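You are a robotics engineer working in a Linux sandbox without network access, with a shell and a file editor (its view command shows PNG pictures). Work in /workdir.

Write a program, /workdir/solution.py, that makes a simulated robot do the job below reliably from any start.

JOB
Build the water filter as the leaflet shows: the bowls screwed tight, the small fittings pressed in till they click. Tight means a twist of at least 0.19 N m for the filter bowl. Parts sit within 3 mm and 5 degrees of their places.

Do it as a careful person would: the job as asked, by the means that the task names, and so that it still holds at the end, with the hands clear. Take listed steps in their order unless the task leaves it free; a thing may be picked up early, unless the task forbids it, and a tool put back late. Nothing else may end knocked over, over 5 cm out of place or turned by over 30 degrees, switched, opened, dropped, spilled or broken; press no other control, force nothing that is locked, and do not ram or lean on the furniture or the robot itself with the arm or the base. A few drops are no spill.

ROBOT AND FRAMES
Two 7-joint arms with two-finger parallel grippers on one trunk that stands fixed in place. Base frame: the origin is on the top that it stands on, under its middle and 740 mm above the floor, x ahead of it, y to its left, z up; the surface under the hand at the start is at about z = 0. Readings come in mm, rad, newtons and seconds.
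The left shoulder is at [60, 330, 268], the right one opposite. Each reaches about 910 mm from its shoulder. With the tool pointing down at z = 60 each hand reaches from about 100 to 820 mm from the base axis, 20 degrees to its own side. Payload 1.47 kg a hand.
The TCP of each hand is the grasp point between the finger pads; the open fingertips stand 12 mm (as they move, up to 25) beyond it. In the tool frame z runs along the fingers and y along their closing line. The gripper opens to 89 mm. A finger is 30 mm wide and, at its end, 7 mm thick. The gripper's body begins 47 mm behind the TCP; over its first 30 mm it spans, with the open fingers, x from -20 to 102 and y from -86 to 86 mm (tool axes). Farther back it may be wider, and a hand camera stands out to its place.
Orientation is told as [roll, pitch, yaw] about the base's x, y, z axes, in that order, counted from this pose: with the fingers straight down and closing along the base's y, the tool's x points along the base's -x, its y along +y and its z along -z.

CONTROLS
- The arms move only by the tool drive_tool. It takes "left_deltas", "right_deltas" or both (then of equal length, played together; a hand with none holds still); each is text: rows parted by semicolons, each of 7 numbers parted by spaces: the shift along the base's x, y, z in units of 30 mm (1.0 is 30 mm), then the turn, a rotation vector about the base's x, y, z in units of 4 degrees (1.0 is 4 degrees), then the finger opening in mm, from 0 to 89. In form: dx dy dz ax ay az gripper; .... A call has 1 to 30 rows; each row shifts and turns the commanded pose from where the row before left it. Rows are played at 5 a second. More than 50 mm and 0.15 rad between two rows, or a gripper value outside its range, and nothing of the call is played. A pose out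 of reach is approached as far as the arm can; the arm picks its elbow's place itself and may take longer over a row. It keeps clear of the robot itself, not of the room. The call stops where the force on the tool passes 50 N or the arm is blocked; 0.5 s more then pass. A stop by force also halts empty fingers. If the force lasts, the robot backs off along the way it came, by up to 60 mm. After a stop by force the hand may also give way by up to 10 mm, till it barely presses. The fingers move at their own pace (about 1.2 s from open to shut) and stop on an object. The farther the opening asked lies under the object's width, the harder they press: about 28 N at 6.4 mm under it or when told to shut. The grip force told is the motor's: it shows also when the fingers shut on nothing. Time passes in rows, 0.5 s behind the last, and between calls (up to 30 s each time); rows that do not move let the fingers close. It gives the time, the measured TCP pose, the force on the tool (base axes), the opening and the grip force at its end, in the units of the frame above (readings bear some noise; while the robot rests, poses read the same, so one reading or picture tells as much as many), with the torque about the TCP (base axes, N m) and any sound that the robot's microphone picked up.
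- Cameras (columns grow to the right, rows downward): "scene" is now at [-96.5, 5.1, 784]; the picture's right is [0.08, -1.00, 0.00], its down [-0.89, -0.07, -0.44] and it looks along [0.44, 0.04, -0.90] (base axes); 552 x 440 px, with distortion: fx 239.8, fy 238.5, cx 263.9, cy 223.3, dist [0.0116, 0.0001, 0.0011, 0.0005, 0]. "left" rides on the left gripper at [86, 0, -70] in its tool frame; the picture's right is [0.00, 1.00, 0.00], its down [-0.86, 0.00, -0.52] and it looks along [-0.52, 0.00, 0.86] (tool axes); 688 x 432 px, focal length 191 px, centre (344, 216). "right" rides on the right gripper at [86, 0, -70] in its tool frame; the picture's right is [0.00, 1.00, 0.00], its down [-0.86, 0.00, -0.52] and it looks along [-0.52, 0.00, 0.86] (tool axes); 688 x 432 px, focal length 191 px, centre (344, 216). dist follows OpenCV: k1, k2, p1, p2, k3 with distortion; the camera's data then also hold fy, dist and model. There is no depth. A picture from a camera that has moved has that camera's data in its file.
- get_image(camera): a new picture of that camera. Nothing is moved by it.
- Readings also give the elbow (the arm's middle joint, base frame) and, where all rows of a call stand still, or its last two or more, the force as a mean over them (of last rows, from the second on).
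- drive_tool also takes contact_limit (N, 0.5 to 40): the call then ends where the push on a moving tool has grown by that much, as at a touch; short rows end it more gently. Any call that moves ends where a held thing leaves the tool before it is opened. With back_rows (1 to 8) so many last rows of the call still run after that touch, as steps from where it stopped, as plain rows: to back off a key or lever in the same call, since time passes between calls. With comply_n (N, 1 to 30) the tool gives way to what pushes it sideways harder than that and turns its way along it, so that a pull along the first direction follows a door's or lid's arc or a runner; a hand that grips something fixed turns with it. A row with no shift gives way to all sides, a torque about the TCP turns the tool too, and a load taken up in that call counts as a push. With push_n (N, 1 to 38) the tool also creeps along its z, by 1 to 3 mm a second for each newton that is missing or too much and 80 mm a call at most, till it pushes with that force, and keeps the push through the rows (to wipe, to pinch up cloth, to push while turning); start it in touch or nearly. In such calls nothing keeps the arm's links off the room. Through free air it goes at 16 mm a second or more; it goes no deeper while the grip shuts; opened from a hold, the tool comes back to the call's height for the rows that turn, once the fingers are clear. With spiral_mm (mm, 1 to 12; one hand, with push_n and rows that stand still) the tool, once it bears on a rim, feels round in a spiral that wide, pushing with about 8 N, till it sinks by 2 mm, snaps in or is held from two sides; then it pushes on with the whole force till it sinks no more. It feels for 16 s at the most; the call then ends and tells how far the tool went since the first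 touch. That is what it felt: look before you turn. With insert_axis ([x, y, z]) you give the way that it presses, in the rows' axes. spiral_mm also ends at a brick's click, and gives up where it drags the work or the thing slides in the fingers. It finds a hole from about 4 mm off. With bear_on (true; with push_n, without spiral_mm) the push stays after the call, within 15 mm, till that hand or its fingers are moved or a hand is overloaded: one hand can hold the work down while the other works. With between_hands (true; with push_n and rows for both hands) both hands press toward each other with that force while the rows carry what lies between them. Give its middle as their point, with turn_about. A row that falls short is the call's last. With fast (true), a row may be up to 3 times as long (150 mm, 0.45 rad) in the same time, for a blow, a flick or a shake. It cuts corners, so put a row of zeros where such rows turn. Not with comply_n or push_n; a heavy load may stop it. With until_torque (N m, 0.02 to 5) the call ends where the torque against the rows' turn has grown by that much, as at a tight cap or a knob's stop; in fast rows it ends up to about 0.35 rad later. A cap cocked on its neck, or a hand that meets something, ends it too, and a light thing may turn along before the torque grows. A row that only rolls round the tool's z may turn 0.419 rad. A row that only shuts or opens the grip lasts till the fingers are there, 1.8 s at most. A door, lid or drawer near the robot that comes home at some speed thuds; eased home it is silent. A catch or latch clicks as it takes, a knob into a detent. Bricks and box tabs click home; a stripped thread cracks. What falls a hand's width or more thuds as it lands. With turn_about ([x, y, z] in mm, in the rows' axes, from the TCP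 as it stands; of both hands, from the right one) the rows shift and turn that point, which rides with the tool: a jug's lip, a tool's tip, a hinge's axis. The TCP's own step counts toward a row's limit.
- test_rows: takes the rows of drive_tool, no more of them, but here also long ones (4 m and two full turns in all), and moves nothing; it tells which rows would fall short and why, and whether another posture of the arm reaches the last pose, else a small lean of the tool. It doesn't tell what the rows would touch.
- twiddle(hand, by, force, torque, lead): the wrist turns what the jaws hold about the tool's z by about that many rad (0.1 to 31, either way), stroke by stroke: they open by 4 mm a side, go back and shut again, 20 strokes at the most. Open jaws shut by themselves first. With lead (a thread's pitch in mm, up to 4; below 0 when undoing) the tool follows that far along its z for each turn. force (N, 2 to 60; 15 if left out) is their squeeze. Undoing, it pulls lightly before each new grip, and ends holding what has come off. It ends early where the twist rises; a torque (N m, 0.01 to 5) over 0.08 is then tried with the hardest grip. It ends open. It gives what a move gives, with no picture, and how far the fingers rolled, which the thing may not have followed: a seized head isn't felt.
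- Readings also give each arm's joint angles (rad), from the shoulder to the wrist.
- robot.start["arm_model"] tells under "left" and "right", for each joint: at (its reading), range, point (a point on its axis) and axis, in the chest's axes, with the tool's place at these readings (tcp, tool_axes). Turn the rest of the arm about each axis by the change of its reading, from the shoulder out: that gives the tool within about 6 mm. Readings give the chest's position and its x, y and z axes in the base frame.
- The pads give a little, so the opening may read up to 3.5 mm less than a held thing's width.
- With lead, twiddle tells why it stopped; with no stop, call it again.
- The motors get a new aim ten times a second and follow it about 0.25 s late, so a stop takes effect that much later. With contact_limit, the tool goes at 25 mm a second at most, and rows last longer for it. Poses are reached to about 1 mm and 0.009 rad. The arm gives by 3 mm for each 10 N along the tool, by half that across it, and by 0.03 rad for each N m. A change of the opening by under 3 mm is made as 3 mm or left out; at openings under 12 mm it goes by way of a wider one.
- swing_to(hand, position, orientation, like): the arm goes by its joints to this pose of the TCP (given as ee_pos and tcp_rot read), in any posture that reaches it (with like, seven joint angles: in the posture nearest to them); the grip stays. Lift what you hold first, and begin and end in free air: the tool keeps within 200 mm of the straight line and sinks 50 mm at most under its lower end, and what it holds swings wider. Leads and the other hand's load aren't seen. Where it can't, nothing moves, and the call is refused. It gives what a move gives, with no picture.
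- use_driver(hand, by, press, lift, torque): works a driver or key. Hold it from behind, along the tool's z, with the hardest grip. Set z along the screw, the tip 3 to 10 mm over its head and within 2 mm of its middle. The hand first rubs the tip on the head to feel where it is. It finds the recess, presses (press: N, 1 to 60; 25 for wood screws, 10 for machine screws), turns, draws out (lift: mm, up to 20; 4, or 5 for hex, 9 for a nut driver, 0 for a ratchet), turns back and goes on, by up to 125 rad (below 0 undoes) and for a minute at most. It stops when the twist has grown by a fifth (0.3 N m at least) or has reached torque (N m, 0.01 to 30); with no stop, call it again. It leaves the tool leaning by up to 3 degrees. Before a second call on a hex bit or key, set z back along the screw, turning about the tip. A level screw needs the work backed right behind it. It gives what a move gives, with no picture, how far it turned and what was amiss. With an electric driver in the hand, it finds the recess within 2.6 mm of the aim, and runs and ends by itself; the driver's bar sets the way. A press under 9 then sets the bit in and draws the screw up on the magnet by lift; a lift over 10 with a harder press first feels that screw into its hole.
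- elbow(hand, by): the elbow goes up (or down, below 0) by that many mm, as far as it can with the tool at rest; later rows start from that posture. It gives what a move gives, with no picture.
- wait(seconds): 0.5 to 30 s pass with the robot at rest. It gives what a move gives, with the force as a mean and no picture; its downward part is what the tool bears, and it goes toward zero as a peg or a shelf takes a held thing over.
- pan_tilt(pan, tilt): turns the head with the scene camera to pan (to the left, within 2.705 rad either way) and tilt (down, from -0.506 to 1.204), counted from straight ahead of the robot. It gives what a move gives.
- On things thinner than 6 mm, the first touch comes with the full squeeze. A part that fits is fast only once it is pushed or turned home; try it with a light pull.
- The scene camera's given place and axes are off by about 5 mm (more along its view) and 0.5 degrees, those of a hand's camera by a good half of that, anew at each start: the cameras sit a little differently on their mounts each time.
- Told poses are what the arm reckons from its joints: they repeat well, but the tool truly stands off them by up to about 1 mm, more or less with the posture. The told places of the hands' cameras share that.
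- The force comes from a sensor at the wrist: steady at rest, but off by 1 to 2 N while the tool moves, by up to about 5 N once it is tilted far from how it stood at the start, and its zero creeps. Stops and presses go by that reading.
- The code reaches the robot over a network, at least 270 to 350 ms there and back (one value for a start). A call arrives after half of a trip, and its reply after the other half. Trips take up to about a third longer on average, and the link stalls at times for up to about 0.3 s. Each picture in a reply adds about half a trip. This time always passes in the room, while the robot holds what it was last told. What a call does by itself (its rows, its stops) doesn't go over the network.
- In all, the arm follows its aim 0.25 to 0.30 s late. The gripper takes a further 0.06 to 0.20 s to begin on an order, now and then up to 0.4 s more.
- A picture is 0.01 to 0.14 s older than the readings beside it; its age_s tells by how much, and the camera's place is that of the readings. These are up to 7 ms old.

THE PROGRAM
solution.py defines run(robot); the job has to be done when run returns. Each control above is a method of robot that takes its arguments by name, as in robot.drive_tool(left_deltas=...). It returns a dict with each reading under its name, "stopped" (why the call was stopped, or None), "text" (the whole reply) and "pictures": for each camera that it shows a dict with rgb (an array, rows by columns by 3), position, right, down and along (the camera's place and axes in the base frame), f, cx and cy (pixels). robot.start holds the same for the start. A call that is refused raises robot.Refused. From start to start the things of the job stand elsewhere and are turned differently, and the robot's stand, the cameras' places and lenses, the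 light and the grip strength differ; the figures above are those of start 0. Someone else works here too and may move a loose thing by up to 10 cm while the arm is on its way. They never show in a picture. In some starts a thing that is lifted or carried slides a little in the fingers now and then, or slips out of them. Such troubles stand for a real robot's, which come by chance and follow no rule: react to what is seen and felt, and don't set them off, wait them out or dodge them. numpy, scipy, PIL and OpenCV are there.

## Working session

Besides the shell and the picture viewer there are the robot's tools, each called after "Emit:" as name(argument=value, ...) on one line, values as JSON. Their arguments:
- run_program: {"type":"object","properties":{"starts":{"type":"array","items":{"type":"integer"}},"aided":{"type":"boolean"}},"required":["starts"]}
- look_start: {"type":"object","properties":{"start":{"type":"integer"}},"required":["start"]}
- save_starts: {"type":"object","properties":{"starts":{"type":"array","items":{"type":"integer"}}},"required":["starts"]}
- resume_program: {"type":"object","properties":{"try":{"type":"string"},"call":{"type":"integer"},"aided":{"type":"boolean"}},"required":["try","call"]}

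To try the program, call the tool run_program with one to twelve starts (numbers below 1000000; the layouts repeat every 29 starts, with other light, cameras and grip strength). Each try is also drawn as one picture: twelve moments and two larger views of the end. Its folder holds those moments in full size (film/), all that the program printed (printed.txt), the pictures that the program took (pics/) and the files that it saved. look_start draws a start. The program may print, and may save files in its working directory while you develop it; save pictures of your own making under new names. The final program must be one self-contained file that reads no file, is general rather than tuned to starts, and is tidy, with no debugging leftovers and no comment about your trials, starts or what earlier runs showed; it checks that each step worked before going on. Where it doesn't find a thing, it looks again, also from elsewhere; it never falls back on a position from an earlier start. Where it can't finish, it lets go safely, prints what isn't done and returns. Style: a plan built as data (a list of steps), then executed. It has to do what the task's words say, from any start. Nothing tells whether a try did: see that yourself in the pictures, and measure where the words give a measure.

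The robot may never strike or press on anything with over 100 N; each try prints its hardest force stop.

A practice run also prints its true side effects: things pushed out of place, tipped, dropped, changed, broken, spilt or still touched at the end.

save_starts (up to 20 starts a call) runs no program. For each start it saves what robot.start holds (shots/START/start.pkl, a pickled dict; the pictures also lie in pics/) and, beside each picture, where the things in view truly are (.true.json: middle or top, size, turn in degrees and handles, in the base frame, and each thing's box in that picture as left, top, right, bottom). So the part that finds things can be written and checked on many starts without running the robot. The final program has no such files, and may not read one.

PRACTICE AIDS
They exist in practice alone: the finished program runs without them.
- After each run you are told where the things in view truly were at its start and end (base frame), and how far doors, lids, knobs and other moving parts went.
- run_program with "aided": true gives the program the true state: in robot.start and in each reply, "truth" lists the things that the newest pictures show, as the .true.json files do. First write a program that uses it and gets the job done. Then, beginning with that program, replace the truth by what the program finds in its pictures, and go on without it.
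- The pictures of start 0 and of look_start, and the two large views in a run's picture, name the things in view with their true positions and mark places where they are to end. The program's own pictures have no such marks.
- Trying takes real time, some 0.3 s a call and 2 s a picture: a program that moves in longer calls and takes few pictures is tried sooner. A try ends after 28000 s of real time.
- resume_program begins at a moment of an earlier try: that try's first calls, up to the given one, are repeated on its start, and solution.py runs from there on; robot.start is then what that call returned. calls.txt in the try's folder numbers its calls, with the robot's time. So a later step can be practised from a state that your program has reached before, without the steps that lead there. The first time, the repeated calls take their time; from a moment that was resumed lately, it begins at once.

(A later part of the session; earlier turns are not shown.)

```bash
cd /workdir; cat src/a_geom.py src/b_robot.py
```

```text
"""Assembles the water filter of the leaflet with two arms and their hand cameras.

Lengths are in mm and angles in rad. A pose is a 4x4 matrix in the robot's base frame. A part's own frame has its
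origin at its foot and z along the axis on which it is mounted.
"""
import time
from collections import Counter, namedtuple
from dataclasses import dataclass, field
from functools import cache
from itertools import islice, product

import cv2
import numpy as np
from scipy.spatial.transform import Rotation

cv2.setNumThreads(1)

HANDS = ("left", "right")
X, Y, Z = np.eye(3)
DEG = np.pi / 180
GREY, BEIGE, STEEL, WHITE, BLACK, BLUE, RED, GREEN, ORANGE, CHROME, GLASS = range(11)
UNKNOWN = -1


class Trouble(Exception):
    """An action did not work out; the step looks again and starts over."""


# ---------------------------------------------------------------------------------------------------- geometry

def unit(v):
    v = np.asarray(v, float)
    return v / np.maximum(np.linalg.norm(v, axis=-1, keepdims=True), 1e-12)


def cross(a, b):
    return a[..., [1, 2, 0]] * b[..., [2, 0, 1]] - a[..., [2, 0, 1]] * b[..., [1, 2, 0]]


def rot(vector):
    return Rotation.from_rotvec(vector).as_matrix()


def rotvec(matrix):
    return Rotation.from_matrix(matrix).as_rotvec()


def pose(place=(0, 0, 0), turn=np.eye(3)):
    place, turn = np.asarray(place, float), np.asarray(turn, float)
    out = np.zeros(np.broadcast_shapes(place.shape[:-1], turn.shape[:-2]) + (4, 4))
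    out[..., :3, :3], out[..., :3, 3], out[..., 3, 3] = turn, place, 1
    return out


def inverse(frame):
    back = np.swapaxes(frame[..., :3, :3], -1, -2)
    return pose(-(back @ frame[..., :3, 3:])[..., 0], back)


def apply(frame, points):
    """Points (n, 3) of a frame, or of each of many frames, in the parent's axes."""
    return np.asarray(points, float) @ np.swapaxes(frame[..., :3, :3], -1, -2) + frame[..., None, :3, 3]


def shifted(frame, by):
    out = frame.copy()
    out[..., :3, 3] += by
    return out


def turned(frame, vector, about):
    """The frame turned by a rotation vector about a point."""
    turn = rot(vector)
    return pose(about + turn @ (frame[:3, 3] - about), turn @ frame[:3, :3])


def angle_between(a, b):
    return float(np.arccos(np.clip(unit(a) @ unit(b), -1, 1)))


def axes_along(z, x=X):
    """A rotation whose third column is z and whose first is as near to x as can be."""
    z = unit(z)
    if abs(z @ unit(x)) > 0.999:
        x = Y if abs(z[1]) < 0.9 else X
    y = unit(cross(z, np.asarray(x, float)))
    return np.column_stack([cross(y, z), y, z])


def line_of_poses(start, end, step=25.0, turn_step=0.11):
    """Evenly spaced poses after start up to end."""
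    turn, way = rotvec(end[:3, :3] @ start[:3, :3].T), end[:3, 3] - start[:3, 3]
    count = max(1, int(np.ceil(max(np.linalg.norm(way) / step, np.linalg.norm(turn) / turn_step))))
    share = np.arange(1, count + 1)[:, None] / count
    return pose(start[:3, 3] + share * way, rot(share * turn) @ start[:3, :3])


def through(poses, **steps):
    """The poses along straight legs from the first to the last."""
    return np.concatenate([line_of_poses(a, b, **steps) for a, b in zip(poses, poses[1:])])


def least_turn(a, b):
    """The rotation vector that takes one direction to another by the shortest way."""
    return unit(cross(a, b)) * angle_between(a, b)


class Solids:
    """A set of cylinders and boxes, each with a frame at its middle, half sizes, a bore radius and a colour."""

    def __init__(self, frames=(), halves=(), round_=(), bores=(), colours=()):
        self.frames = np.reshape(frames, (-1, 4, 4)).astype(float)
        self.halves = np.reshape(halves, (-1, 3)).astype(float)
        self.round = np.asarray(round_, bool)
        self.bores = np.asarray(bores, float)
        self.colours = np.asarray(colours, int)

    def _fields(self):
        return self.frames, self.halves, self.round, self.bores, self.colours

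    def __len__(self):
        return len(self.frames)

    def __add__(self, other):
        return Solids(*(np.concatenate(pair) for pair in zip(self._fields(), other._fields())))

    def __getitem__(self, which):
        return Solids(*(values[which] for values in self._fields()))

    def at(self, frame):
        return Solids(frame @ self.frames, *self._fields()[1:])

    def grown(self, by):
        return Solids(self.frames, np.maximum(self.halves + by, 0.1), *self._fields()[2:])

    def _depths(self, relative, points, which=slice(None)):
        """Signed distances (k, n) of points from solids, bores left aside, given the points' frame in each solid's."""
        rows = relative[:, :3].transpose(1, 0, 2).reshape(-1, 4).astype(np.float32)
        x, y, z = np.abs(rows[:, :3] @ np.transpose(points).astype(np.float32) + rows[:, 3:]).reshape(3, len(relative), len(points))
        half, is_round = self.halves[which].T[..., None].astype(np.float32), self.round[which]
        x[is_round], y[is_round] = np.sqrt(x[is_round] ** 2 + y[is_round] ** 2), -1e4
        x, y, z = x - half[0], y - half[1], z - half[2]
        inside = np.minimum(np.maximum(np.maximum(x, y), z), 0)
        return np.sqrt(np.maximum(x, 0) ** 2 + np.maximum(y, 0) ** 2 + np.maximum(z, 0) ** 2) + inside

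    def distance(self, points, enough=60.0):
        """How far each point (..., 3) lies from the nearest solid, capped at enough."""
        flat, back = np.reshape(points, (-1, 3)), inverse(self.frames)
        out = np.full(len(flat), enough)
        for first in range(0, len(flat), 1000):
            some = flat[first:first + 1000]
            middle = some.mean(0)
            near = self._depths(back, [middle])[:, 0] < np.linalg.norm(some - middle, axis=1).max() + enough
            out[first:first + 1000] = self._depths(back[near], some, near).min(0, initial=enough)
        return out.reshape(np.shape(points)[:-1])

    def clearance(self, frames, clusters, enough):
        """The least gap, capped at enough, between the solids and a body of clustered balls, at each of its poses."""
        out, back = np.full(len(frames), enough), inverse(self.frames)
        for middle, span, balls in clusters:
            free = np.flatnonzero(out > 0)
            solids, poses = np.nonzero(self._depths(back, apply(frames[free], [middle])[:, 0]) < span + out[free])
            for first in range(0, len(poses), 800):
                which, some = solids[first:first + 800], free[poses[first:first + 800]]
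                np.minimum.at(out, some, (self._depths(back[which] @ frames[some], balls[:, :3], which) - balls[:, 3]).min(1))
        return out

    def cast(self, origin, rays):
        """Where each ray first enters a solid, in lengths of the ray, and that solid's number (inf and -1 for none)."""
        heading, offsets = unit(rays.mean(0)), self.frames[:, :3, 3] - origin
        ranges, sizes = np.linalg.norm(offsets, axis=1) + 1e-9, np.linalg.norm(self.halves, axis=1)
        cone = np.arccos(min((unit(rays) @ heading).min(), 1)) + np.arcsin(np.minimum(sizes / ranges, 1))
        numbers = np.flatnonzero((ranges < sizes) | (np.arccos(np.clip(offsets @ heading / ranges, -1, 1)) < cone))
        if not len(numbers):
            return np.full(len(rays), np.inf), np.full(len(rays), -1)
        near = self[numbers]
        o = apply(inverse(near.frames), [origin]).reshape(1, -1, 3)
        d = (rays @ near.frames[:, :3, :3].transpose(1, 0, 2).reshape(3, -1)).reshape(len(rays), -1, 3)
        d[np.abs(d) < 1e-9] = 1e-9
        middle, half = -o / d, near.halves / np.abs(d)
        enter, leave = (np.moveaxis(bound, 2, 0) for bound in (middle - half, middle + half))
        enter, leave = np.maximum(np.maximum(*enter[:2]), enter[2]), np.minimum(np.minimum(*leave[:2]), leave[2])
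        a = d[..., 0] ** 2 + d[..., 1] ** 2
        b = (o[..., 0] * d[..., 0] + o[..., 1] * d[..., 1]) / a
        c = o[..., 0] ** 2 + o[..., 1] ** 2
        root = np.sqrt(np.maximum(b * b - (c - near.halves[:, 0] ** 2) / a, 0))
        enter = np.where(near.round, np.maximum(enter, -b - root), enter)
        leave = np.where(near.round, np.minimum(leave, -b + root), leave)
        root = np.sqrt(np.maximum(b * b - (c - near.bores ** 2) / a, 0))
        enter = np.where((near.bores > 0) & (np.abs(enter + b) < root), root - b, enter)
        enter = np.where((enter < leave) & (enter > 0), enter, np.inf)
        depth = enter.min(1)
        return depth, np.where(np.isfinite(depth), numbers[enter.argmin(1)], -1)

    def outline(self, eye, spacing):
        """Points along the edges and the flanks as seen from the eye, and their directions."""
        points, ways = [], []
        for frame, half, is_round, bore in zip(self.frames, self.halves + 0.03, self.round, self.bores):
            own, lines = [], []
            if is_round:
                for radius in (half[0], bore - 0.03)[:1 + (bore > 0)]:
                    around = np.linspace(0, 2 * np.pi, max(8, int(2 * np.pi * radius / spacing)), endpoint=False)
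                    ring = np.column_stack([np.cos(around), np.sin(around), 0 * around])
                    own += [(radius * ring + z * Z, ring[:, [1, 0, 2]] * (-1, 1, 0)) for z in (-half[2], half[2])]
                x, y, _ = (eye - frame[:3, 3]) @ frame[:3, :3]
                if np.hypot(x, y) > half[0]:
                    flanks = np.arctan2(y, x) + np.array([-1, 1]) * np.arccos(half[0] / np.hypot(x, y))
                    lines = [(half[0] * np.array([np.cos(a), np.sin(a), 0]), 2) for a in flanks]
            else:
                lines = [(half * np.roll((0, a, b), k), k) for k in range(3) for a in (-1, 1) for b in (-1, 1)]
            for middle, k in lines:
                count = min(int(2 * half[k] / spacing + 0.5), 50)
                way = np.tile(np.eye(3)[k], (count, 1))
                own.append((middle + way * half[k] * ((2 * np.arange(count)[:, None] + 1) / max(count, 1) - 1), way))
            points.append(apply(frame, np.concatenate([pair[0] for pair in own])))
            ways.append(np.concatenate([pair[1] for pair in own]) @ frame[:3, :3].T)
        return np.concatenate(points), np.concatenate(ways)

    def beads(self):
        """Balls (n, 4) strung along the axes of the cylinders."""
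        return np.array([(*(frame[:3, 3] + z * frame[:3, 2]), half[0]) for frame, half in zip(self.frames, self.halves)
                         for z in np.linspace(-half[2], half[2], int(1.6 * half[2] / half[0]) + 2)])

    def skin(self, spacing):
        """Points about spacing apart over the surfaces."""
        points = []
        for frame, half, is_round in zip(self.frames, self.halves, self.round):
            ticks = [np.linspace(-h, h, int(np.ceil(2 * h / spacing)) + 1) for h in half]
            if is_round:
                around = np.linspace(0, 2 * np.pi, max(8, int(2 * np.pi * half[0] / spacing)), endpoint=False)
                own = [(half[0] * np.cos(a), half[0] * np.sin(a), z) for a in around for z in ticks[2]]
                own += [(0, 0, -half[2]), (0, 0, half[2])]
            else:
                grid = np.stack(np.meshgrid(*ticks), -1).reshape(-1, 3)
                own = grid[(np.abs(grid) > half - 1e-6).any(1)]
            points.append(apply(frame, own))
        return np.concatenate(points)


def clustered(points, radii=0.0, size=55.0):
    """Balls sorted into neighbourhoods (middle, radius, balls), those farthest along z first."""
    balls = np.column_stack([points, np.broadcast_to(radii, len(points))]).astype(np.float32)
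    cells = np.unique((points[:, ::-1] + (0, 0, size / 2)) // size, axis=0, return_inverse=True)[1].ravel()
    groups = [balls[cells == cell] for cell in range(cells.max(), -1, -1)]
    middles = [(group.max(0) + group.min(0))[:3] / 2 for group in groups]
    return [(middle, (np.linalg.norm(group[:, :3] - middle, axis=1) + group[:, 3]).max(), group) for middle, group in zip(middles, groups)]


def rod(start, end, radius, colour=UNKNOWN, bore=0.0):
    start, end = np.asarray(start, float), np.asarray(end, float)
    half = (radius, radius, np.linalg.norm(end - start) / 2)
    return Solids(pose((start + end) / 2, axes_along(end - start)), half, [True], [bore], [colour])


def post(low, high, radius, colour=UNKNOWN, bore=0.0, at=(0, 0)):
    return rod((*at, low), (*at, high), radius, colour, bore)


def block(xs, ys, zs, colour=UNKNOWN):
    spans = np.array([xs, ys, zs], float)
    return Solids(pose(spans.mean(1)), np.abs(spans[:, 1] - spans[:, 0]) / 2, [False], [0], [colour])


def slab(half_x, half_y, zs, corner, colour):
    """A block with rounded corners."""
    x, y = half_x - corner, half_y - corner
    return joined([block((-half_x, half_x), (-y, y), zs, colour), block((-x, x), (-half_y, half_y), zs, colour)]
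                  + [post(*zs, corner, colour, at=(a * x, b * y)) for a in (-1, 1) for b in (-1, 1)])


def joined(pieces):
    return sum(pieces, Solids())


# ---------------------------------------------------------------------------------------------------- the robot's build

TOOL_DOWN = np.diag([-1.0, 1.0, -1.0])
OPEN = 89.0
CAMERA_MOUNT = pose((86, 0, -70), np.column_stack([Y, (-0.85592, 0, -0.51712), (-0.51712, 0, 0.85592)]))
MAST = post(0, 45, 52) + block((-75, 65), (-30, 30), (45, 160)) + rod((0, 0, 150), (-110, 0, 800), 38)

# Balls (link, x, y, z, radius) that cover the right arm standing straight up; the left one is its mirror image.
ARM_BALLS = np.array([
    (0, 0, 0, 265, 56), (1, 0, 70, 268, 58), (1, 0, 80, 320, 55), (1, 0, 65, 375, 55), (1, 0, 20, 410, 55),
    (1, 0, 0, 460, 52), (2, 10, 0, 510, 54), (2, 52, 15, 561, 54), (3, 52, -65, 561, 52), (3, 20, -70, 610, 52),
    (3, -15, -55, 655, 52), (3, -25, -10, 690, 50), (3, -25, 0, 735, 46), (4, -25, 0, 780, 46), (4, -25, -25, 820, 48),
    (4, -25, -52, 860, 46), (4, -25, -55, 903, 46), (5, -25, 0, 903, 48), (5, -63, 0, 903, 48), (5, -101, 0, 895, 46),
    (5, -65, 0, 935, 44), (5, -101, 0, 940, 45), (5, -101, 0, 980, 43)], float)
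UPPER_ARM, FOREARM, WRIST = ARM_BALLS[:, 0] <= 2, ARM_BALLS[:, 0] >= 4, ARM_BALLS[:, 0] >= 5
SEEDS = np.array([(side * a, -0.5, -side * b, 2.1, -side * c, 1.3, 0) for side in (-1, 1) for a, b, c in
                  ((0.1, 0.1, 0), (0.6, 0.5, 0.3), (1.3, 0.9, 0.7), (0.3, 0.9, -0.8), (0, 0, 1.6))])
# Balls (x, y, z, radius) that cover a gripper at any opening, in the tool frame.
HAND_BALLS = np.array([(0, 0, 0, 32), (0, 48, -5, 27), (0, -48, -5, 27), (0, 62, -45, 28), (0, -62, -45, 28), (0, 26, -78, 40),
                       (0, -26, -78, 40), (0, 0, -130, 50), (88, 0, -80, 27), (55, 0, -106, 18), (-42, 0, -105, 34)], float)


def tool_turn(roll=0.0, pitch=0.0, yaw=0.0):
    return Rotation.from_euler("xyz", [roll, pitch, yaw]).as_matrix() @ TOOL_DOWN


def fingertip(gap):
    """How far the fingertips stand beyond the TCP at this opening."""
    return np.sqrt(55.0 ** 2 - (gap / 2 - 9) ** 2) - 29.9


def pads(gap):
    """The ends of the fingers in the tool frame."""
    tip, half = fingertip(gap), gap / 2
    return joined(block((-15, 15), (side * half, side * (half + 7.5)), (tip - 38, tip), BLACK)
                  + block((-11, 11), (side * (half + 7), side * (half + 13)), (tip - 40, tip - 9), BLACK) for side in (-1, 1))


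def finger_links(gap):
    tip, half = fingertip(gap), gap / 2
    crank = np.arcsin((half - 9) / 55) + 0.41
    pieces = []
    for side in (-1, 1):
        root, bend = (0, side * (half + 11), tip - 44), (0, side * (half + 22), tip - 56)
        knee = (0, side * (35 + 50 * np.sin(crank)), -91 + 50 * np.cos(crank))
        pieces += [rod(np.add(root, 17 * X), np.subtract(root, 17 * X), 8, BLACK), rod(root, (0, side * 20, -76), 9, BLACK),
                   rod(root, bend, 8, BLACK), rod(bend, knee, 8, BLACK), rod(knee, (0, side * 35, -91), 8, BLACK)]
    return joined(pieces)


def fingers(gap):
    return pads(gap) + finger_links(gap)


# The open fingertips as the hand's camera sees them; they tell where the camera truly sits.
OPEN_TIPS = joined(block((-13.27, 13.27), (side * 44.21, side * 46.21), (-25, 10.83), BLACK)
                   + block((-14.44, 14.44), (side * 46.21, side * 52.65), (-26, 12.25), BLACK)
                   + block((-14.44, 14.44), (side * 50.21, side * 53.56), (-26, 0), BLACK) for side in (-1, 1))
PALM = joined([block((-20, 20), (-50, 50), (-80, -47)), block((-29, 29), (-51, 51), (-115, -70)), post(-160, -105, 43),
               block((-57, -28), (-19, 19), (-135, -79)), rod((82, 0, -88), (34, 0, -120), 8),
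               block((-14, 14), (-16, 16), (-26, 0)).at(pose((85, 0, -69), CAMERA_MOUNT[:3, :3] @ rot(Z * np.pi / 2)))])


@cache
def hand_body(shut, wide):
    """Clustered balls over the gripper as its fingers move between two openings, with an allowance round the palm."""
    tips, palm, beads = pads(shut).skin(10.0), PALM.skin(17.0), finger_links(wide).beads()
    tips, palm = np.vstack([pads(wide).skin(10.0), tips[tips[:, 2] > fingertip(shut) - 1]]), palm[PALM.distance(palm) > -0.5]
    return (clustered(np.vstack([tips, beads[:, :3]]), np.r_[np.zeros(len(tips)), beads[:, 3] + 2], 70.0)
            + clustered(palm, 7.0, 110.0))


class Arm:
    """Kinematics of one arm, for many postures (n, 7) at once."""

    def __init__(self, model, chest):
        self.zero = np.array(model["at"])
        self.low, self.high = np.array(model["range"]).T
        self.points = apply(chest, model["point"])
        self.axes = unit(np.array(model["axis"]) @ chest[:3, :3].T)
        self.tool = chest @ pose(model["tcp"], np.array(model["tool_axes"]).T)
        self.foot = self.points[0] * (1, 1, 0)
        self.column = post(0, 250, 54, at=self.foot[:2]) + post(0, 45, 66, at=self.foot[:2])
        self.skews = np.array([cross(axis, np.eye(3)).T for axis in self.axes])
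        self.ball_links = ARM_BALLS[:, 0].astype(int)
        back = inverse(self.links(np.zeros((1, 7)))[0])[self.ball_links]
        upright = ARM_BALLS[:, 1:4] * (1, np.sign(self.axes[0, 2]), 1) + self.foot
        self.ball_places = apply(back, upright[:, None])[:, 0]

    def links(self, joints):
        """How each link is displaced (n, 7, 4, 4) from the model's posture."""
        by = (joints - self.zero)[..., None, None]
        turns = np.eye(3) + np.sin(by) * self.skews + (1 - np.cos(by)) * (self.skews @ self.skews)
        frames = pose(self.points - (turns @ self.points[..., None])[..., 0], turns)
        for k in range(1, 7):
            frames[:, k] = frames[:, k - 1] @ frames[:, k]
        return frames

    def tools(self, joints):
        return self.links(joints)[:, 6] @ self.tool

    def balls(self, joints):
        frames = self.links(joints)[:, self.ball_links]
        return (frames[..., :3, :3] @ self.ball_places[..., None])[..., 0] + frames[..., :3, 3]

    def solids(self, joints):
        """The arm and its gripper in one posture, roughly."""
        middles = np.vstack([self.balls(joints[None])[0], apply(self.tools(joints[None])[0], HAND_BALLS[:, :3])])
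        radii = np.r_[ARM_BALLS[:, 4], HAND_BALLS[:, 3]]
        return Solids(pose(middles), radii[:, None] * (1, 1, 0.85), radii > 0, 0 * radii, 0 * radii + UNKNOWN)

    def clearance(self, joints, obstacles, with_hand=False):
        """For each posture, how far the arm, and the gripper if asked, keep from the obstacles and from each other."""
        balls, hand = self.balls(joints), apply(self.tools(joints), HAND_BALLS[:, :3])
        gaps = (obstacles.distance(np.swapaxes(balls[:, ~UPPER_ARM], 0, 1), 110.0).T - ARM_BALLS[~UPPER_ARM, 4]).min(1)
        if with_hand:
            gaps = np.minimum(gaps, (obstacles.distance(hand, 110.0) - HAND_BALLS[:, 3]).min(1))
        outer, radii = np.concatenate([balls[:, WRIST], hand], 1), np.r_[ARM_BALLS[WRIST, 4], HAND_BALLS[:, 3]]
        apart = np.linalg.norm(outer[:, :, None] - balls[:, None, UPPER_ARM], axis=3) - radii[:, None] - ARM_BALLS[UPPER_ARM, 4]
        return np.minimum(gaps, apart.min((1, 2)))

    def _correction(self, joints, targets):
        """The least change of the joints that takes the tool to the targets, and how far off it is in mm."""
        frames = self.links(joints)
        tool = frames[:, 6] @ self.tool
        axes = (frames[..., :3, :3] @ self.axes[..., None])[..., 0]
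        points = (frames[..., :3, :3] @ self.points[..., None])[..., 0] + frames[..., :3, 3]
        rates = np.concatenate([cross(axes, tool[:, None, :3, 3] - points) / 300, axes], 2)
        left = targets[..., :3, :3] @ np.swapaxes(tool[:, :3, :3], 1, 2)
        sine = (left[:, [2, 0, 1], [1, 2, 0]] - left[:, [1, 2, 0], [2, 0, 1]]) / 2
        angle = np.arctan2(np.linalg.norm(sine, axis=1), (np.trace(left, axis1=1, axis2=2) - 1) / 2)
        error = np.concatenate([(targets[..., :3, 3] - tool[:, :3, 3]) / 300, unit(sine) * angle[:, None]], 1)
        gram = np.swapaxes(rates, 1, 2) @ rates + 1e-4 * np.eye(6)
        return (rates @ np.linalg.solve(gram, error[..., None]))[..., 0], 300 * np.linalg.norm(error, axis=1)

    def room(self, joints):
        """The least distance of any joint from its stops."""
        return np.minimum(joints - self.low, self.high - joints).min(-1)

    def postures(self, targets):
        """Postures, with the elbow swung to various sides, that reach the targets, and the number of each one's target."""
        which = np.repeat(np.arange(len(targets)), len(SEEDS))
        aims, joints = np.asarray(targets)[which], np.tile(SEEDS, (len(targets), 1))
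        reach = aims[:, :3, 3] - 200 * aims[:, :3, 2] - self.foot
        joints[:, 0] += np.arctan2(reach[:, 1], reach[:, 0]) * self.axes[0, 2]
        errors = np.full(len(joints), np.inf)
        for _ in range(24):
            busy = errors > 0.5
            if not busy.any():
                break
            some = joints[busy]
            seen = np.einsum("ni,nij->nj", aims[busy, :3, 0], self.tools(some)[:, :3, :2])
            some[:, 6] += np.arctan2(seen[:, 1], seen[:, 0]) * np.sign(self.axes[6] @ self.tool[:3, 2])
            change, errors[busy] = self._correction(some, aims[busy])
            some += change * np.minimum(1, 0.4 / np.maximum(np.abs(change).max(1, keepdims=True), 1e-9))
            some[:, :6] = np.clip(some[:, :6], self.low[:6] + 0.15, self.high[:6] - 0.15)
            joints[busy] = some
        joints[:, 6] = (joints[:, 6] + np.pi) % (2 * np.pi) - np.pi
        found = (errors < 1) & (self.room(joints) > 0.08)
        return joints[found], which[found]

    def follow(self, joints, path):
        """The postures (n, m, 7) that the arm passes along m poses, and whether it can follow from each start."""
        passed, fine = [], np.ones(len(joints), bool)
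        for target in path:
            before = joints
            for _ in range(2):
                change, error = self._correction(joints, target)
                joints = joints + np.clip(change, -0.5, 0.5)
            room = self.room(joints)
            fine &= (error < 12) & (np.abs(joints - before).max(1) < 0.45)
            fine &= (room > 0.06) | (room >= self.room(before) - 1e-3)
            passed.append(joints)
            if not fine.any():
                break
        return np.stack(passed, 1), fine

    def strain(self, joints):
        """How awkward postures are: near their stops, or with the elbow swung far over."""
        cramped = np.maximum(0.5 - self.room(joints), 0) * 4
        return cramped + 0.25 * np.abs(joints[..., 2]) + 0.15 * np.abs(joints[..., 4]) + np.maximum(-joints[..., 1] - 1.2, 0)


def arms_of(readings):
    chest = pose(readings["chest position"], np.array(readings["chest axes"]).T)
    return {hand: Arm(readings["arm_model"][hand], chest) for hand in HANDS}
```

```bash
cd /workdir; cat src/c_parts.py
```

```text
# ---------------------------------------------------------------------------------------------------- the things

UPRIGHT, UPSIDE_DOWN = np.eye(3), rot(np.pi * X)
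ON_SIDE, ON_OTHER_SIDE = rot(np.pi / 2 * X), rot(-np.pi / 2 * X)


def cartridge_shape(colour):
    return post(0, 72.2, 17.4, colour)


def spout_shape():
    bend = [(26 * (np.cos(a) - 1), 0, 101.5 + 26 * np.sin(a)) for a in np.linspace(0, np.pi, 7)]
    course = [(0, 0, 30), *bend, (-51.5, 0, 96)]
    return joined([rod(a, b, 4.6, CHROME) for a, b in zip(course, course[1:])] + [post(0.5, 13.5, 4.3, CHROME), post(13.5, 30, 9.6, CHROME)])


BOWL_SHAPE = (post(80.3, 95, 27.9, BLUE) + post(95, 97.2, 25.8, BLUE) + post(0, 14, 28, BLUE, bore=25.8)
              + post(14, 80.3, 27, GLASS, bore=25.8))
STOPPER_SHAPE = post(13.9, 31, 9, RED) + post(31, 31.8, 7.9, RED) + post(1, 13.9, 4.35, RED)
ELBOW_SHAPE = joined([post(13.9, 37.4, 7.7, BLUE), post(37.4, 39.6, 5.3, BLUE), rod((0, 0, 30.2), (-23.8, 0, 30.2), 7.7, BLUE),
                      rod((-23.8, 0, 30.2), (-27.6, 0, 30.2), 6.6, WHITE), post(0.7, 13.9, 4.1, WHITE)])
KNOB_SHAPE = post(0, 18.3, 12.7, GREEN)

SEATS = {WHITE: (0, 88), BLACK: (0, 3), ORANGE: (0, -82)}
RED_SOCKET, BLUE_SOCKET, SPOUT_SOCKET, KNOB_SHAFT = (-22, 142), (22, 142), (22, -140), (-22, -140)
BASE_FEATURES = joined(
    [post(32, 32.3, 14.7, RED, at=RED_SOCKET), post(32, 32.3, 14.7, BLUE, at=BLUE_SOCKET),
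     post(32, 35, 10.5, at=KNOB_SHAFT), post(35, 50, 3, at=KNOB_SHAFT)]
    + [post(32, 48.4, 10.1, WHITE, at=place) for place in (RED_SOCKET, BLUE_SOCKET, SPOUT_SOCKET)]
    + [post(32, 44.1, 22.2, WHITE, at=place) + post(44.1, 44.5, 21.3, colour, at=place) + post(44, 60, 7.2, WHITE, at=place)
       for colour, place in SEATS.items()])
BASE_SHAPE = BASE_FEATURES + slab(47.9, 164.9, (0, 31.7), 17, STEEL)
BASE_BULK = BASE_FEATURES + block((-48, 48), (-165, 165), (0, 32))
BASE_MARKS = BASE_FEATURES[np.isin(BASE_FEATURES.colours, (RED, BLUE, BLACK, ORANGE))]

HOLDERS = ((-60, 286), (60, 275.5), (95, -85))
HOLDER_POSTS = joined(post(8, 24, 10, BEIGE, at=place) for place in HOLDERS)
BOARD_SHAPE = slab(129.8, 329.5, (0, 8), 16, BEIGE) + HOLDER_POSTS
BOARD_BULK = block((-130, 130), (-330, 330), (-8, 8))
LEAFLET_SHAPE = block((0, 1), (-210, 210), (0, 297), WHITE).at(pose(4 * Z, rot(30 * DEG * Y)))
LEAFLET_BULK = (LEAFLET_SHAPE + block((130, 195), (-210, 210), (0, 260))).grown(10)
WALL = block((400, 500), (-900, 900), (0, 900))
TABLE = block((-300, 900), (-900, 900), (-100, 0), GREY)


# Groups (colour, points, weight) of points that show a colour, or do not; the search goes by the anchor.
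Pattern = namedtuple("Pattern", "groups anchor")
LEAFLET_PATTERN = Pattern([(WHITE, np.array([(x, y, 5) for x in (7, 13, 19) for y in range(-200, 201, 25)]), 1.0),
                           (WHITE, np.linspace((-7, -200, 3), (-7, 200, 3), 21), -1.0),
                           (WHITE, np.array([(8, -219, 5), (8, 219, 5)]), -0.15)], np.array([7, 0, 5]))


def pattern_of(shape):
    groups, colours = [], [colour for colour in dict.fromkeys(shape.colours) if colour not in (GLASS, UNKNOWN)]
    for colour in colours:
        own = shape[shape.colours == colour]
        spacing = np.sqrt((own.halves[:, 0] * own.halves[:, 1:].sum(1)).sum() / 5)
        outer = own.grown(8).skin(1.5 * spacing)
        groups += [(colour, own.grown(-2).skin(spacing), 1 / len(colours)),
                   (colour, outer[own.distance(outer) > 6], -0.7 / len(colours))]
    return Pattern(groups, shape.frames[0, :3, 3])


def yawed(turn, count, span=2 * np.pi):
    """A turn swung about the vertical to evenly spaced headings."""
    return rot((np.arange(count) - count // 2)[:, None] * span / count * Z) @ turn


# Where the pads may press: a line through the part, the way the jaws close, the width there, how far the part
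# reaches beside the line, and how much of the line the pads must cover.
Hold = namedtuple("Hold", "start end closing width depth needed")


@dataclass(eq=False)
class Kind:
    """A sort of part: its shape, the ways in which it can rest on a flat top, and where it can be held."""
    shape: Solids
    rests: np.ndarray
    holds: list
    fits_holder: bool = False
    reversible: bool = False
    sure: float = 0.75

    def __post_init__(self):
        self.skin, self.pattern = self.shape.skin(5.0), pattern_of(self.shape)
        self.body, self.middle = clustered(self.shape.skin(9.0)), (self.skin.max(0) + self.skin.min(0)) / 2
        self.round = np.abs(self.shape.frames[:, :2, 3]).max() < 1

    def lowest(self, turn):
        """How far the lowest point lies above the origin when the part is turned so."""
        frames, halves = self.shape.frames, self.shape.halves
        upright = np.abs(frames[:, :3, 2] @ turn[2])
        return (frames[:, :3, 3] @ turn[2] - halves[:, 2] * upright - halves[:, 0] * np.sqrt(np.maximum(1 - upright ** 2, 0))).min()

    def resting(self, turn, spot):
        """The pose in which the part, turned so, rests with its middle over a spot."""
        return pose(spot - (*(turn[:2] @ self.middle), self.lowest(turn)), turn)

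    def alike(self, frame):
        """The poses in which the part fills the same space."""
        if not self.round:
            return frame[None]
        turn = axes_along(frame[:3, 2], cross(Z, frame[:3, 2]) if abs(frame[2, 2]) < 0.9 else X)
        ends = [np.eye(4)] + [turned(np.eye(4), np.pi * Y, self.middle)] * self.reversible
        return np.concatenate([pose(frame[:3, 3], turn) @ end @ pose(turn=yawed(UPRIGHT, 24)) for end in ends])


ROLLED, FLAT = yawed(ON_SIDE, 24), np.concatenate([yawed(ON_SIDE, 24), yawed(ON_OTHER_SIDE, 24)])
CARTRIDGES = {colour: Kind(cartridge_shape(colour), np.concatenate([[UPRIGHT], ROLLED[:12]]),
                           [Hold(2 * Z, 70 * Z, X, 35.0, 17.4, 19)], reversible=True) for colour in SEATS}
BOWL = Kind(BOWL_SHAPE, np.concatenate([[UPRIGHT, UPSIDE_DOWN], yawed(ON_SIDE, 36)]), [Hold(2 * Z, 95 * Z, X, 56.0, 24, 22)])
STOPPER = Kind(STOPPER_SHAPE, np.concatenate([[UPSIDE_DOWN], ROLLED]), [Hold(14 * Z, 31.5 * Z, X, 18.5, 9.3, 9)], fits_holder=True)
ELBOW = Kind(ELBOW_SHAPE, FLAT, [Hold((-10, 0, 24), (-10, 0, 36.5), X, 35.5, 7.8, 8), Hold((-3, 0, 22), (-3, 0, 37), Y, 15.5, 12, 12)],
             fits_holder=True)
KNOB = Kind(KNOB_SHAPE, np.concatenate([[UPRIGHT, UPSIDE_DOWN], ROLLED[::2]]), [Hold(1 * Z, 18 * Z, X, 25.5, 12.8, 9)])
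SPOUT = Kind(spout_shape(), np.concatenate([yawed(ON_SIDE, 48), yawed(ON_OTHER_SIDE, 48)]),
             [Hold((-5, 0, 92), (-5, 0, 120), Y, 9.5, 15, 22), Hold(40 * Z, 95 * Z, X, 9.5, 6.5, 7)], fits_holder=True, sure=0.5)
```

```bash
cd /workdir; cat src/d_vision.py src/e_motion.py
```

```text
# ---------------------------------------------------------------------------------------------------- pictures

# How plain colours look against the table: mean and spread of log brightness, red over green and green over blue.
SHADES = [
    (GREY, (-0.05, -0.002, -0.002), (0.22, 0.014, 0.019)), (BEIGE, (-0.03, 0.065, 0.125), (0.26, 0.018, 0.032)),
    (STEEL, (0.12, -0.018, -0.026), (0.20, 0.013, 0.017)), (WHITE, (0.38, 0.006, 0.005), (0.17, 0.016, 0.021)),
    (WHITE, (-0.15, 0.020, 0.030), (0.30, 0.014, 0.020)), (BLACK, (-1.15, 0.015, -0.008), (0.36, 0.026, 0.036)),
    (BLUE, (-0.40, -0.20, -0.23), (0.33, 0.080, 0.060)), (BLUE, (-0.65, -0.07, -0.12), (0.25, 0.045, 0.050)),
    (RED, (-0.55, 0.46, 0.04), (0.32, 0.100, 0.060)), (GREEN, (-0.55, -0.27, 0.22), (0.34, 0.090, 0.065)),
    (ORANGE, (-0.30, 0.26, 0.38), (0.35, 0.045, 0.085))]
Fit = namedtuple("Fit", "pose match seen")
Edges = namedtuple("Edges", "points normals pixels found")


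def likeness(rgb):
    """How likely pixels, scaled so that the table is 1, show each plain colour; the colour is the first axis."""
    r, g, b = np.moveaxis(rgb + np.float32(0.06), -1, 0)
    features = np.log((r + g + b) / 3.18), (r - g) / (r + g), (g - b) / (g + b)
    odds = np.zeros((CHROME, *r.shape), np.float32)
    for colour, means, spreads in SHADES:
        off = 1 + sum(((feature - mean) / spread) ** 2 for feature, mean, spread in zip(features, means, spreads)) / 7
        odds[colour] += 1 / (off * off) ** 2 / off / float(np.prod(spreads))
    return odds / odds.sum(0)


def firmness(shifts, turns, axes=np.eye(3)):
    """How firmly a guessed pose is held, from its likely errors along and about the axes."""
    both = np.kron(np.eye(2), axes)
    return both @ np.diag(1 / np.r_[np.broadcast_to(shifts, 3), np.broadcast_to(turns, 3)] ** 2) @ both.T


class View:
    """A hand camera's picture, with the robot's own parts that may show in it."""

    def __init__(self, picture, frame, robot):
        self.rgb, self.f, self.centre = picture["rgb"], picture["f"], np.array([picture["cx"], picture["cy"]]) - 0.5
        self.frame, self.robot = frame, robot
        self.size = np.array(self.rgb.shape[1::-1])
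        sample = cv2.blur(self.rgb[:self.size[1] * 2 // 3], (5, 5))[::4, ::4].reshape(-1, 3).astype(np.float32) + 1
        sample = sample[sample.mean(1) > 0.6 * np.median(sample)]
        tint = np.abs(np.log(sample[:, 0] / sample[:, 2]) - 0.1) + np.abs(np.log(sample[:, 0] / sample[:, 1]) - 0.04)
        self.table = np.median(sample[tint <= max(np.quantile(tint, 0.25), 0.2)], 0)
        self._maps = None

    eye = property(lambda self: self.frame[:3, 3])

    def project(self, points):
        local = (points - self.eye) @ self.frame[:3, :3]
        return self.centre + self.f * local[..., :2] / np.maximum(local[..., 2:], 1), local[..., 2]

    def rays(self, pixels):
        return (pixels - self.centre) / self.f @ self.frame[:3, :2].T + self.frame[:3, 2]

    def shows(self, points, margin=3):
        pixels, depth = self.project(points)
        return (depth > 15) & (pixels > margin).all(-1) & (pixels < self.size - 1 - margin).all(-1)

    def sample(self, pixels):
        x, y = np.moveaxis(pixels.astype(np.float32), -1, 0)
        return cv2.remap(self.rgb, x, y, cv2.INTER_LINEAR, borderMode=cv2.BORDER_REPLICATE) / self.table

    def map_of(self, colour):
        """The likeness of every pixel to a colour; chrome shows as a crowd of edges."""
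        if self._maps is None:
            smooth = cv2.GaussianBlur(self.rgb / self.table, (0, 0), 0.8)
            shade = np.log(smooth + np.float32(0.1))
            busy = sum(np.abs(cv2.Sobel(shade, -1, *order)) for order in ((1, 0), (0, 1))).mean(2)
            busy = np.clip(cv2.GaussianBlur(busy, (0, 0), 2) * 1.6 - 0.25, 0, 1)
            self._maps = (255 * np.concatenate([likeness(smooth), busy[None]])).astype(np.uint8)
        return self._maps[colour] / np.float32(255)

    def cover(self, solids, margin=2):
        """Which pixels the solids cover."""
        mask = np.zeros(self.size[::-1], np.uint8)
        for k in range(len(solids)):
            pixels, depth = self.project(solids[k:k + 1].skin(max(solids.halves[k].max() / 4, solids.halves[k].min() / 2)))
            if (depth > 5).sum() > 2:
                cv2.fillConvexPoly(mask, cv2.convexHull(np.clip(pixels[depth > 5], -9000, 9000).round().astype(np.int32)), 1)
        return cv2.dilate(mask, np.ones((2 * margin + 1,) * 2, np.uint8)) > 0

    def edges(self, own, scene, reach):
        """Follows the visible outline of the solids and finds the picture's edge within reach pixels of each point."""
        distance = max(np.linalg.norm(own.frames[:, :3, 3] - self.eye, axis=1).min(), 60)
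        points, ways = own.outline(self.eye, 2.5 * distance / self.f)
        inside = self.shows(points, 4)
        if inside.sum() < 5:
            return None
        points, ways = points[inside], ways[inside]
        pixels, depth = self.project(points)
        normals = unit(self.project(points + 0.1 * ways)[0] - pixels)[:, ::-1] * (-1, 1)
        all_ = own + scene[scene.colours != GLASS] + self.robot
        hits, numbers = all_.cast(self.eye, self.rays(np.concatenate([pixels - 1.2 * normals, pixels + 1.2 * normals, pixels])))
        numbers = numbers.reshape(3, -1)[:2]
        colours = np.where(numbers < 0, UNKNOWN, all_.colours[numbers])
        is_own = (numbers >= 0) & (numbers < len(own)) & (colours != UNKNOWN)
        keep = (hits[-len(depth):] > depth - 1.5) & (colours[0] != colours[1]) & is_own.any(0)
        if keep.sum() < 5:
            return None
        points, pixels, normals, colours = points[keep], pixels[keep], normals[keep], colours[:, keep]
        offsets, found = self._search(pixels, normals, colours, reach)
        return Edges(points, normals, pixels + offsets[:, None] * normals, found)

    def _search(self, pixels, normals, colours, reach):
        """Where along each normal the first colour gives way to the second, and whether it does."""
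        steps, lines = np.arange(-reach - 2.5, reach + 3), np.arange(len(pixels))
        rgb = self.sample(pixels[:, None] + steps[:, None] * normals[:, None])
        like = np.concatenate([likeness(rgb), np.zeros((2, *rgb.shape[:2]), np.float32)])
        lead = like[colours[0], lines] - like[colours[1], lines]
        count = 2 * reach + 1
        contrast = sum(weight * lead[:, k:k + count] for k, weight in enumerate((0.25, 0.4, 0.35, -0.35, -0.4, -0.25)))
        shade = np.log(rgb + 0.1)
        change = sum(weight * shade[:, k + 1:k + 1 + count] for k, weight in enumerate((0.5, 0.5, -0.5, -0.5)))
        steepness = np.linalg.norm(change, axis=2)
        shiny = (colours == CHROME).any(0)[:, None]
        response = np.where(shiny, 1.2, 0.5 * np.clip(contrast / 0.2, 0, 1)) * steepness / (steepness + 0.3) + np.minimum(contrast, 1) * ~shiny
        best = (response - 0.2 * (np.arange(-reach, reach + 1) / reach) ** 2).argmax(1)
        slopes = (rgb[:, :-1] - rgb[:, 1:])[lines[:, None], best[:, None] + np.arange(5)]
        slopes = np.maximum(np.einsum("nkc,nc->nk", slopes, unit(change[lines, best])), 0)
        slopes = np.maximum(slopes - 0.2 * slopes.max(1, keepdims=True), 0) + 1e-6
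        return best - reach + slopes @ np.arange(-2, 3) / slopes.sum(1), response[lines, best] > 0.35

    def misfit(self, edges, points):
        """How many pixels the found edges lie from the points, and how that changes as the points move."""
        pixels, depth = self.project(points)
        slant = ((pixels - self.centre) * edges.normals).sum(1) / self.f
        rates = np.column_stack([edges.normals, -slant]) @ self.frame[:3, :3].T * (self.f / np.maximum(depth, 1))[:, None]
        return ((edges.pixels - pixels) * edges.normals).sum(1), rates


def fit(shape, guess, views, scene, firm, reaches=(8, 4, 2), pivot=None):
    """Moves a shape from a guessed pose till its outline lies on the edges in the views."""
    shape = shape[shape.colours != GLASS]
    pivot = shape.frames[:, :3, 3].mean(0) if pivot is None else pivot
    place, traced = guess, []
    for reach in reaches:
        traced = [(view, view.edges(shape.at(place), scene, reach)) for view in views]
        traced = [(view, edges, apply(inverse(place), edges.points)) for view, edges in traced if edges]
        for scale in (0.6 * reach, 0.35 * reach, 0.25 * reach):
            middle = apply(place, [pivot])[0]
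            away = np.r_[middle - apply(guess, [pivot])[0], rotvec(place[:3, :3] @ guess[:3, :3].T)]
            gram, pull = firm.copy(), -firm @ away
            for view, edges, local in traced:
                points = apply(place, local)
                errors, rates = view.misfit(edges, points)
                rates = np.hstack([rates, cross(points - middle, rates)])
                weights = edges.found / (1 + (errors / scale) ** 2) * min(1, 30 / len(errors)) / max(scale, 0.7) ** 2
                gram, pull = gram + rates.T * weights @ rates, pull + rates.T @ (weights * errors)
            step = np.linalg.solve(gram, pull)
            place = shifted(turned(place, step[3:], middle), step[:3])
    hits = [edges.found & (np.abs(view.misfit(edges, apply(place, local))[0]) < 1.2) for view, edges, local in traced]
    seen = sum(map(len, hits))
    return Fit(place, sum(map(np.sum, hits)) / (seen + 3), seen)


def calibrate(views):
    """The camera's true place on the tool, from views of the open fingers given in the tool frame."""
    tips = fit(OPEN_TIPS, np.eye(4), views, Solids(), firmness(3.0, 0.003), (9, 5, 2, 2), CAMERA_MOUNT[:3, 3])
    return inverse(tips.pose) @ CAMERA_MOUNT if tips.match > 0.5 else CAMERA_MOUNT


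def best_views(views, point, count=4):
    """The nearest views in which the robot does not hide the point."""
    views = [view for view in views if view.shows(point, 8) and view.robot.cast(view.eye, (point - view.eye)[None])[0][0] > 1]
    return sorted(views, key=lambda view: np.linalg.norm(view.eye - point))[:count]


class Evidence:
    """How much each cell of the space over the table looks like a colour, over several views."""

    CORNER, CELL, COUNT = np.array([-60.0, -720.0, 0.0]), np.array([3.0, 3.0, 4.0]), np.array([260, 480, 48])

    def __init__(self, views):
        self.views, self.open = views, []
        for view in views:
            grid = np.stack(np.meshgrid(*map(np.arange, view.size)), -1)
            self.open.append((view.rays(grid)[..., 2] < -0.2) & ~view.cover(view.robot, 3))

    def explain(self, solids):
        """Leaves aside the pixels of things that are known."""
        self.open = [mask & ~view.cover(solids) for view, mask in zip(self.views, self.open)]

    def grid(self, colour, levels):
        """The evidence (x, y, level), from 0 to 255."""
        out = np.zeros(self.COUNT, np.uint8)
        pairs = [np.dstack([view.map_of(colour) * mask * 255, mask * 255]).astype(np.uint8) for view, mask in zip(self.views, self.open)]
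        for level in levels:
            total = np.zeros((*self.COUNT[:2], 2), np.uint16)
            for view, pair in zip(self.views, pairs):
                lens = np.array([[view.f, 0, view.centre[0]], [0, view.f, view.centre[1]], [0, 0, 1]]) @ view.frame[:3, :3].T
                plane = np.column_stack([self.CELL * Y, self.CELL * X, self.CORNER + level * self.CELL * Z - view.eye])
                total += cv2.warpPerspective(pair, lens @ plane, self.COUNT[1::-1].tolist(), flags=cv2.INTER_LINEAR | cv2.WARP_INVERSE_MAP)
            out[..., level] = total[..., 0] * np.float32(255) / (total[..., 1] + np.float32(90))
        return out

    def guesses(self, pattern, turns, lifts, floors, extra=(), count=5):
        """The poses in which a pattern agrees best with the evidence.

        It is tried in each turn, its origin that lift over the floors (x, y) that are not NaN, and in the extra poses.
        """
        points = np.vstack([group[1] for group in pattern.groups])
        tops = [(points @ turn[2]).max() + lift + np.nanmax(floors) for turn, lift in zip(turns, lifts)]
        top = max(tops + [apply(one, points)[:, 2].max() for one in extra])
        levels = range(min(int(top / self.CELL[2]) + 2, self.COUNT[2]))
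        grids = {colour: self.grid(colour, levels) for colour in {group[0] for group in pattern.groups}}
        found, main = [], grids[pattern.groups[0][0]]
        peak = main.max(2) * np.isfinite(floors)
        x, y = np.nonzero((peak >= min(0.3 * 255, 0.6 * peak.max())) & np.isfinite(floors))
        for turn, lift in zip(turns, lifts):
            rise = floors[x, y] + lift + turn[2] @ pattern.anchor
            cells = np.column_stack([x, y, np.clip(np.round(rise / self.CELL[2]), 0, self.COUNT[2] - 1)]).astype(int)
            level = main[tuple(cells.T)]
            likely = np.argsort(level)[-15000:]
            likely = likely[level[likely] >= 0.3 * level.max()]
            for height in np.unique(rise[likely]):
                some = cells[likely[rise[likely] == height]]
                values = self._scores(pattern, grids, some, turn)
                for k in np.argsort(-values)[:60:5]:
                    place = np.r_[self.CORNER[:2] + some[k, :2] * self.CELL[:2], height]
                    found.append((values[k], place - turn @ pattern.anchor, turn))
        picked, ends = [], np.array([pattern.anchor, points.mean(0), np.zeros(3)])
        apart = min(0.22 * np.ptp(points, axis=0).max(), 30)
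        for value, place, turn in sorted(found, key=lambda entry: -entry[0]):
            if len(picked) == count or value < 0.03:
                break
            if all(np.linalg.norm(place + ends @ turn.T - apply(other, ends), axis=1).max() > apart for other in picked):
                picked.append(pose(place, turn))
        cells = [np.round((apply(one, [pattern.anchor]) - self.CORNER) / self.CELL).astype(int) for one in extra]
        values = np.array([self._scores(pattern, grids, cell, one[:3, :3])[0] for cell, one in zip(cells, extra)])
        return [extra[k] for k in np.argsort(-values)[:3] if values[k] > 0.03] + picked

    def _scores(self, pattern, grids, cells, turn):
        total, strides = 0, np.array([self.COUNT[1] * self.COUNT[2], self.COUNT[2], 1])
        for colour, points, weight in pattern.groups:
            steps = np.round((points - pattern.anchor) @ turn.T / self.CELL).astype(int)
            steps[:, 2] = np.clip(steps[:, 2], -cells[:, 2].min(), self.COUNT[2] - 1 - cells[:, 2].max())
            total = total + weight * grids[colour].take((cells @ strides)[:, None] + steps @ strides, mode="clip").mean(1)
        return total / 255
# ---------------------------------------------------------------------------------------------------- moving

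class Body:
    """The robot: passes orders on and keeps the newest readings."""

    def __init__(self, robot):
        self.robot, self.readings = robot, dict(robot.start)
        self.hands = [Hand(self, name, arm) for name, arm in arms_of(robot.start).items()]
        self.active = None
        self.frame = MAST + joined(hand.arm.column for hand in self.hands)

    def call(self, control, **arguments):
        try:
            reply = getattr(self.robot, control)(**arguments)
        except self.robot.Refused as refusal:
            raise Trouble(f"{control} was refused: {refusal}") from None
        self.readings.update(reply)
        return reply

    def other(self, hand):
        return self.hands[hand is self.hands[0]]


class Hand:
    """One arm with its gripper and its camera."""

    def __init__(self, body, name, arm):
        self.body, self.name, self.arm = body, name, arm
        self.side = np.sign(arm.foot[1])
        self.aim, self.opening = self.tool, OPEN
        self.mount, self.parked = CAMERA_MOUNT, self.joints

    def _reading(self, key):
        return np.asarray(self.body.readings[f"{self.name}_{key}"], float)

    tool = property(lambda self: pose(self._reading("ee_pos"), tool_turn(*self._reading("tcp_rot"))))
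    joints = property(lambda self: self._reading("joint angles"))
    gap = property(lambda self: float(self._reading("finger_gap")))
    force = property(lambda self: self._reading("ft_force"))
    moment = property(lambda self: self._reading("moment"))

    def surroundings(self):
        """The rest of the robot."""
        other = self.body.other(self)
        return self.body.frame + other.arm.solids(other.joints)

    def drive(self, path, opening=None, **options):
        """Plays poses as rows; gives the last reply, with the sounds of all calls in its text."""
        self.opening = self.opening if opening is None else float(np.clip(opening, 0, OPEN))
        text = ""
        for first in range(0, len(path), 30):
            rows = []
            for target in path[first:first + 30]:
                shift, turn = target[:3, 3] - self.aim[:3, 3], rotvec(target[:3, :3] @ self.aim[:3, :3].T)
                rows.append(" ".join(f"{value:.4f}" for value in (*shift / 30, *turn / (4 * DEG), self.opening)))
                self.aim = target
            try:
                reply = self.body.call("drive_tool", **{f"{self.name}_deltas": ";".join(rows)}, **options)
            except Trouble:
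                self.aim = self.tool
                raise
            text += reply["text"]
            if reply["stopped"] or "out of reach" in reply["text"] or "push_n" in options:
                self.aim = self.tool
                break
        return {**reply, "text": text}

    def swing(self, goal, obstacles):
        """Takes the empty hand to a posture by its joints, round the obstacles."""
        corners = self.route(goal, obstacles)
        if corners is None:
            raise Trouble(f"no free way for the {self.name} arm")
        for start, end in zip(corners, corners[1:]):
            count = int(np.ceil(max(np.abs(end - start)[:6].max() / 0.9, 0.1)))
            for joints in np.linspace(start, end, count + 1)[1:]:
                target = self.arm.tools(joints[None])[0]
                angles = Rotation.from_matrix(target[:3, :3] @ TOOL_DOWN).as_euler("xyz")
                reply = self.body.call("swing_to", hand=self.name, position=target[:3, 3].tolist(),
                                       orientation=angles.tolist(), like=joints.tolist())
                self.aim = self.tool
                if reply["stopped"]:
                    raise Trouble(f"the swing was stopped: {reply['stopped']}")
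                self.aim = target

    def route(self, goal, obstacles):
        """Postures from the present one to the goal between which the joints can turn evenly, or None."""
        ends = np.array([self.joints, goal])
        needed = min(22.0, self.arm.clearance(ends, obstacles, True).min() - 3)
        scatter = np.random.default_rng(0).normal(size=(150, 7)) * np.linspace(0.15, 0.8, 150)[:, None] * (1, 1, 1, 1, 1, 1, 0.5)
        stops = ends.mean(0) + scatter
        stops = stops[(self.arm.room(stops) > 0.15) & (self.arm.clearance(stops, obstacles, True) > 30)]
        for corners in [ends] + [np.array([ends[0], stop, goal]) for stop in stops]:
            legs = [np.linspace(a, b, int(np.abs(b - a).max() / 0.06) + 2) for a, b in zip(corners, corners[1:])]
            if all(self.arm.clearance(leg, obstacles, True).min() >= needed for leg in legs):
                return corners
        return None

    def go_to(self, targets, obstacles):
        """Swings to the handiest of some poses."""
        choices = self.arm.postures(targets)[0]
        if len(choices):
            choices = choices[self.arm.clearance(choices, obstacles, True) > 20]
        effort = self.arm.strain(choices) + 0.15 * np.abs(choices - self.joints).sum(1)
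        for goal in choices[np.argsort(effort)[:6]]:
            if self.route(goal, obstacles) is not None:
                return self.swing(goal, obstacles)
        raise Trouble(f"the {self.name} hand cannot get there")
```

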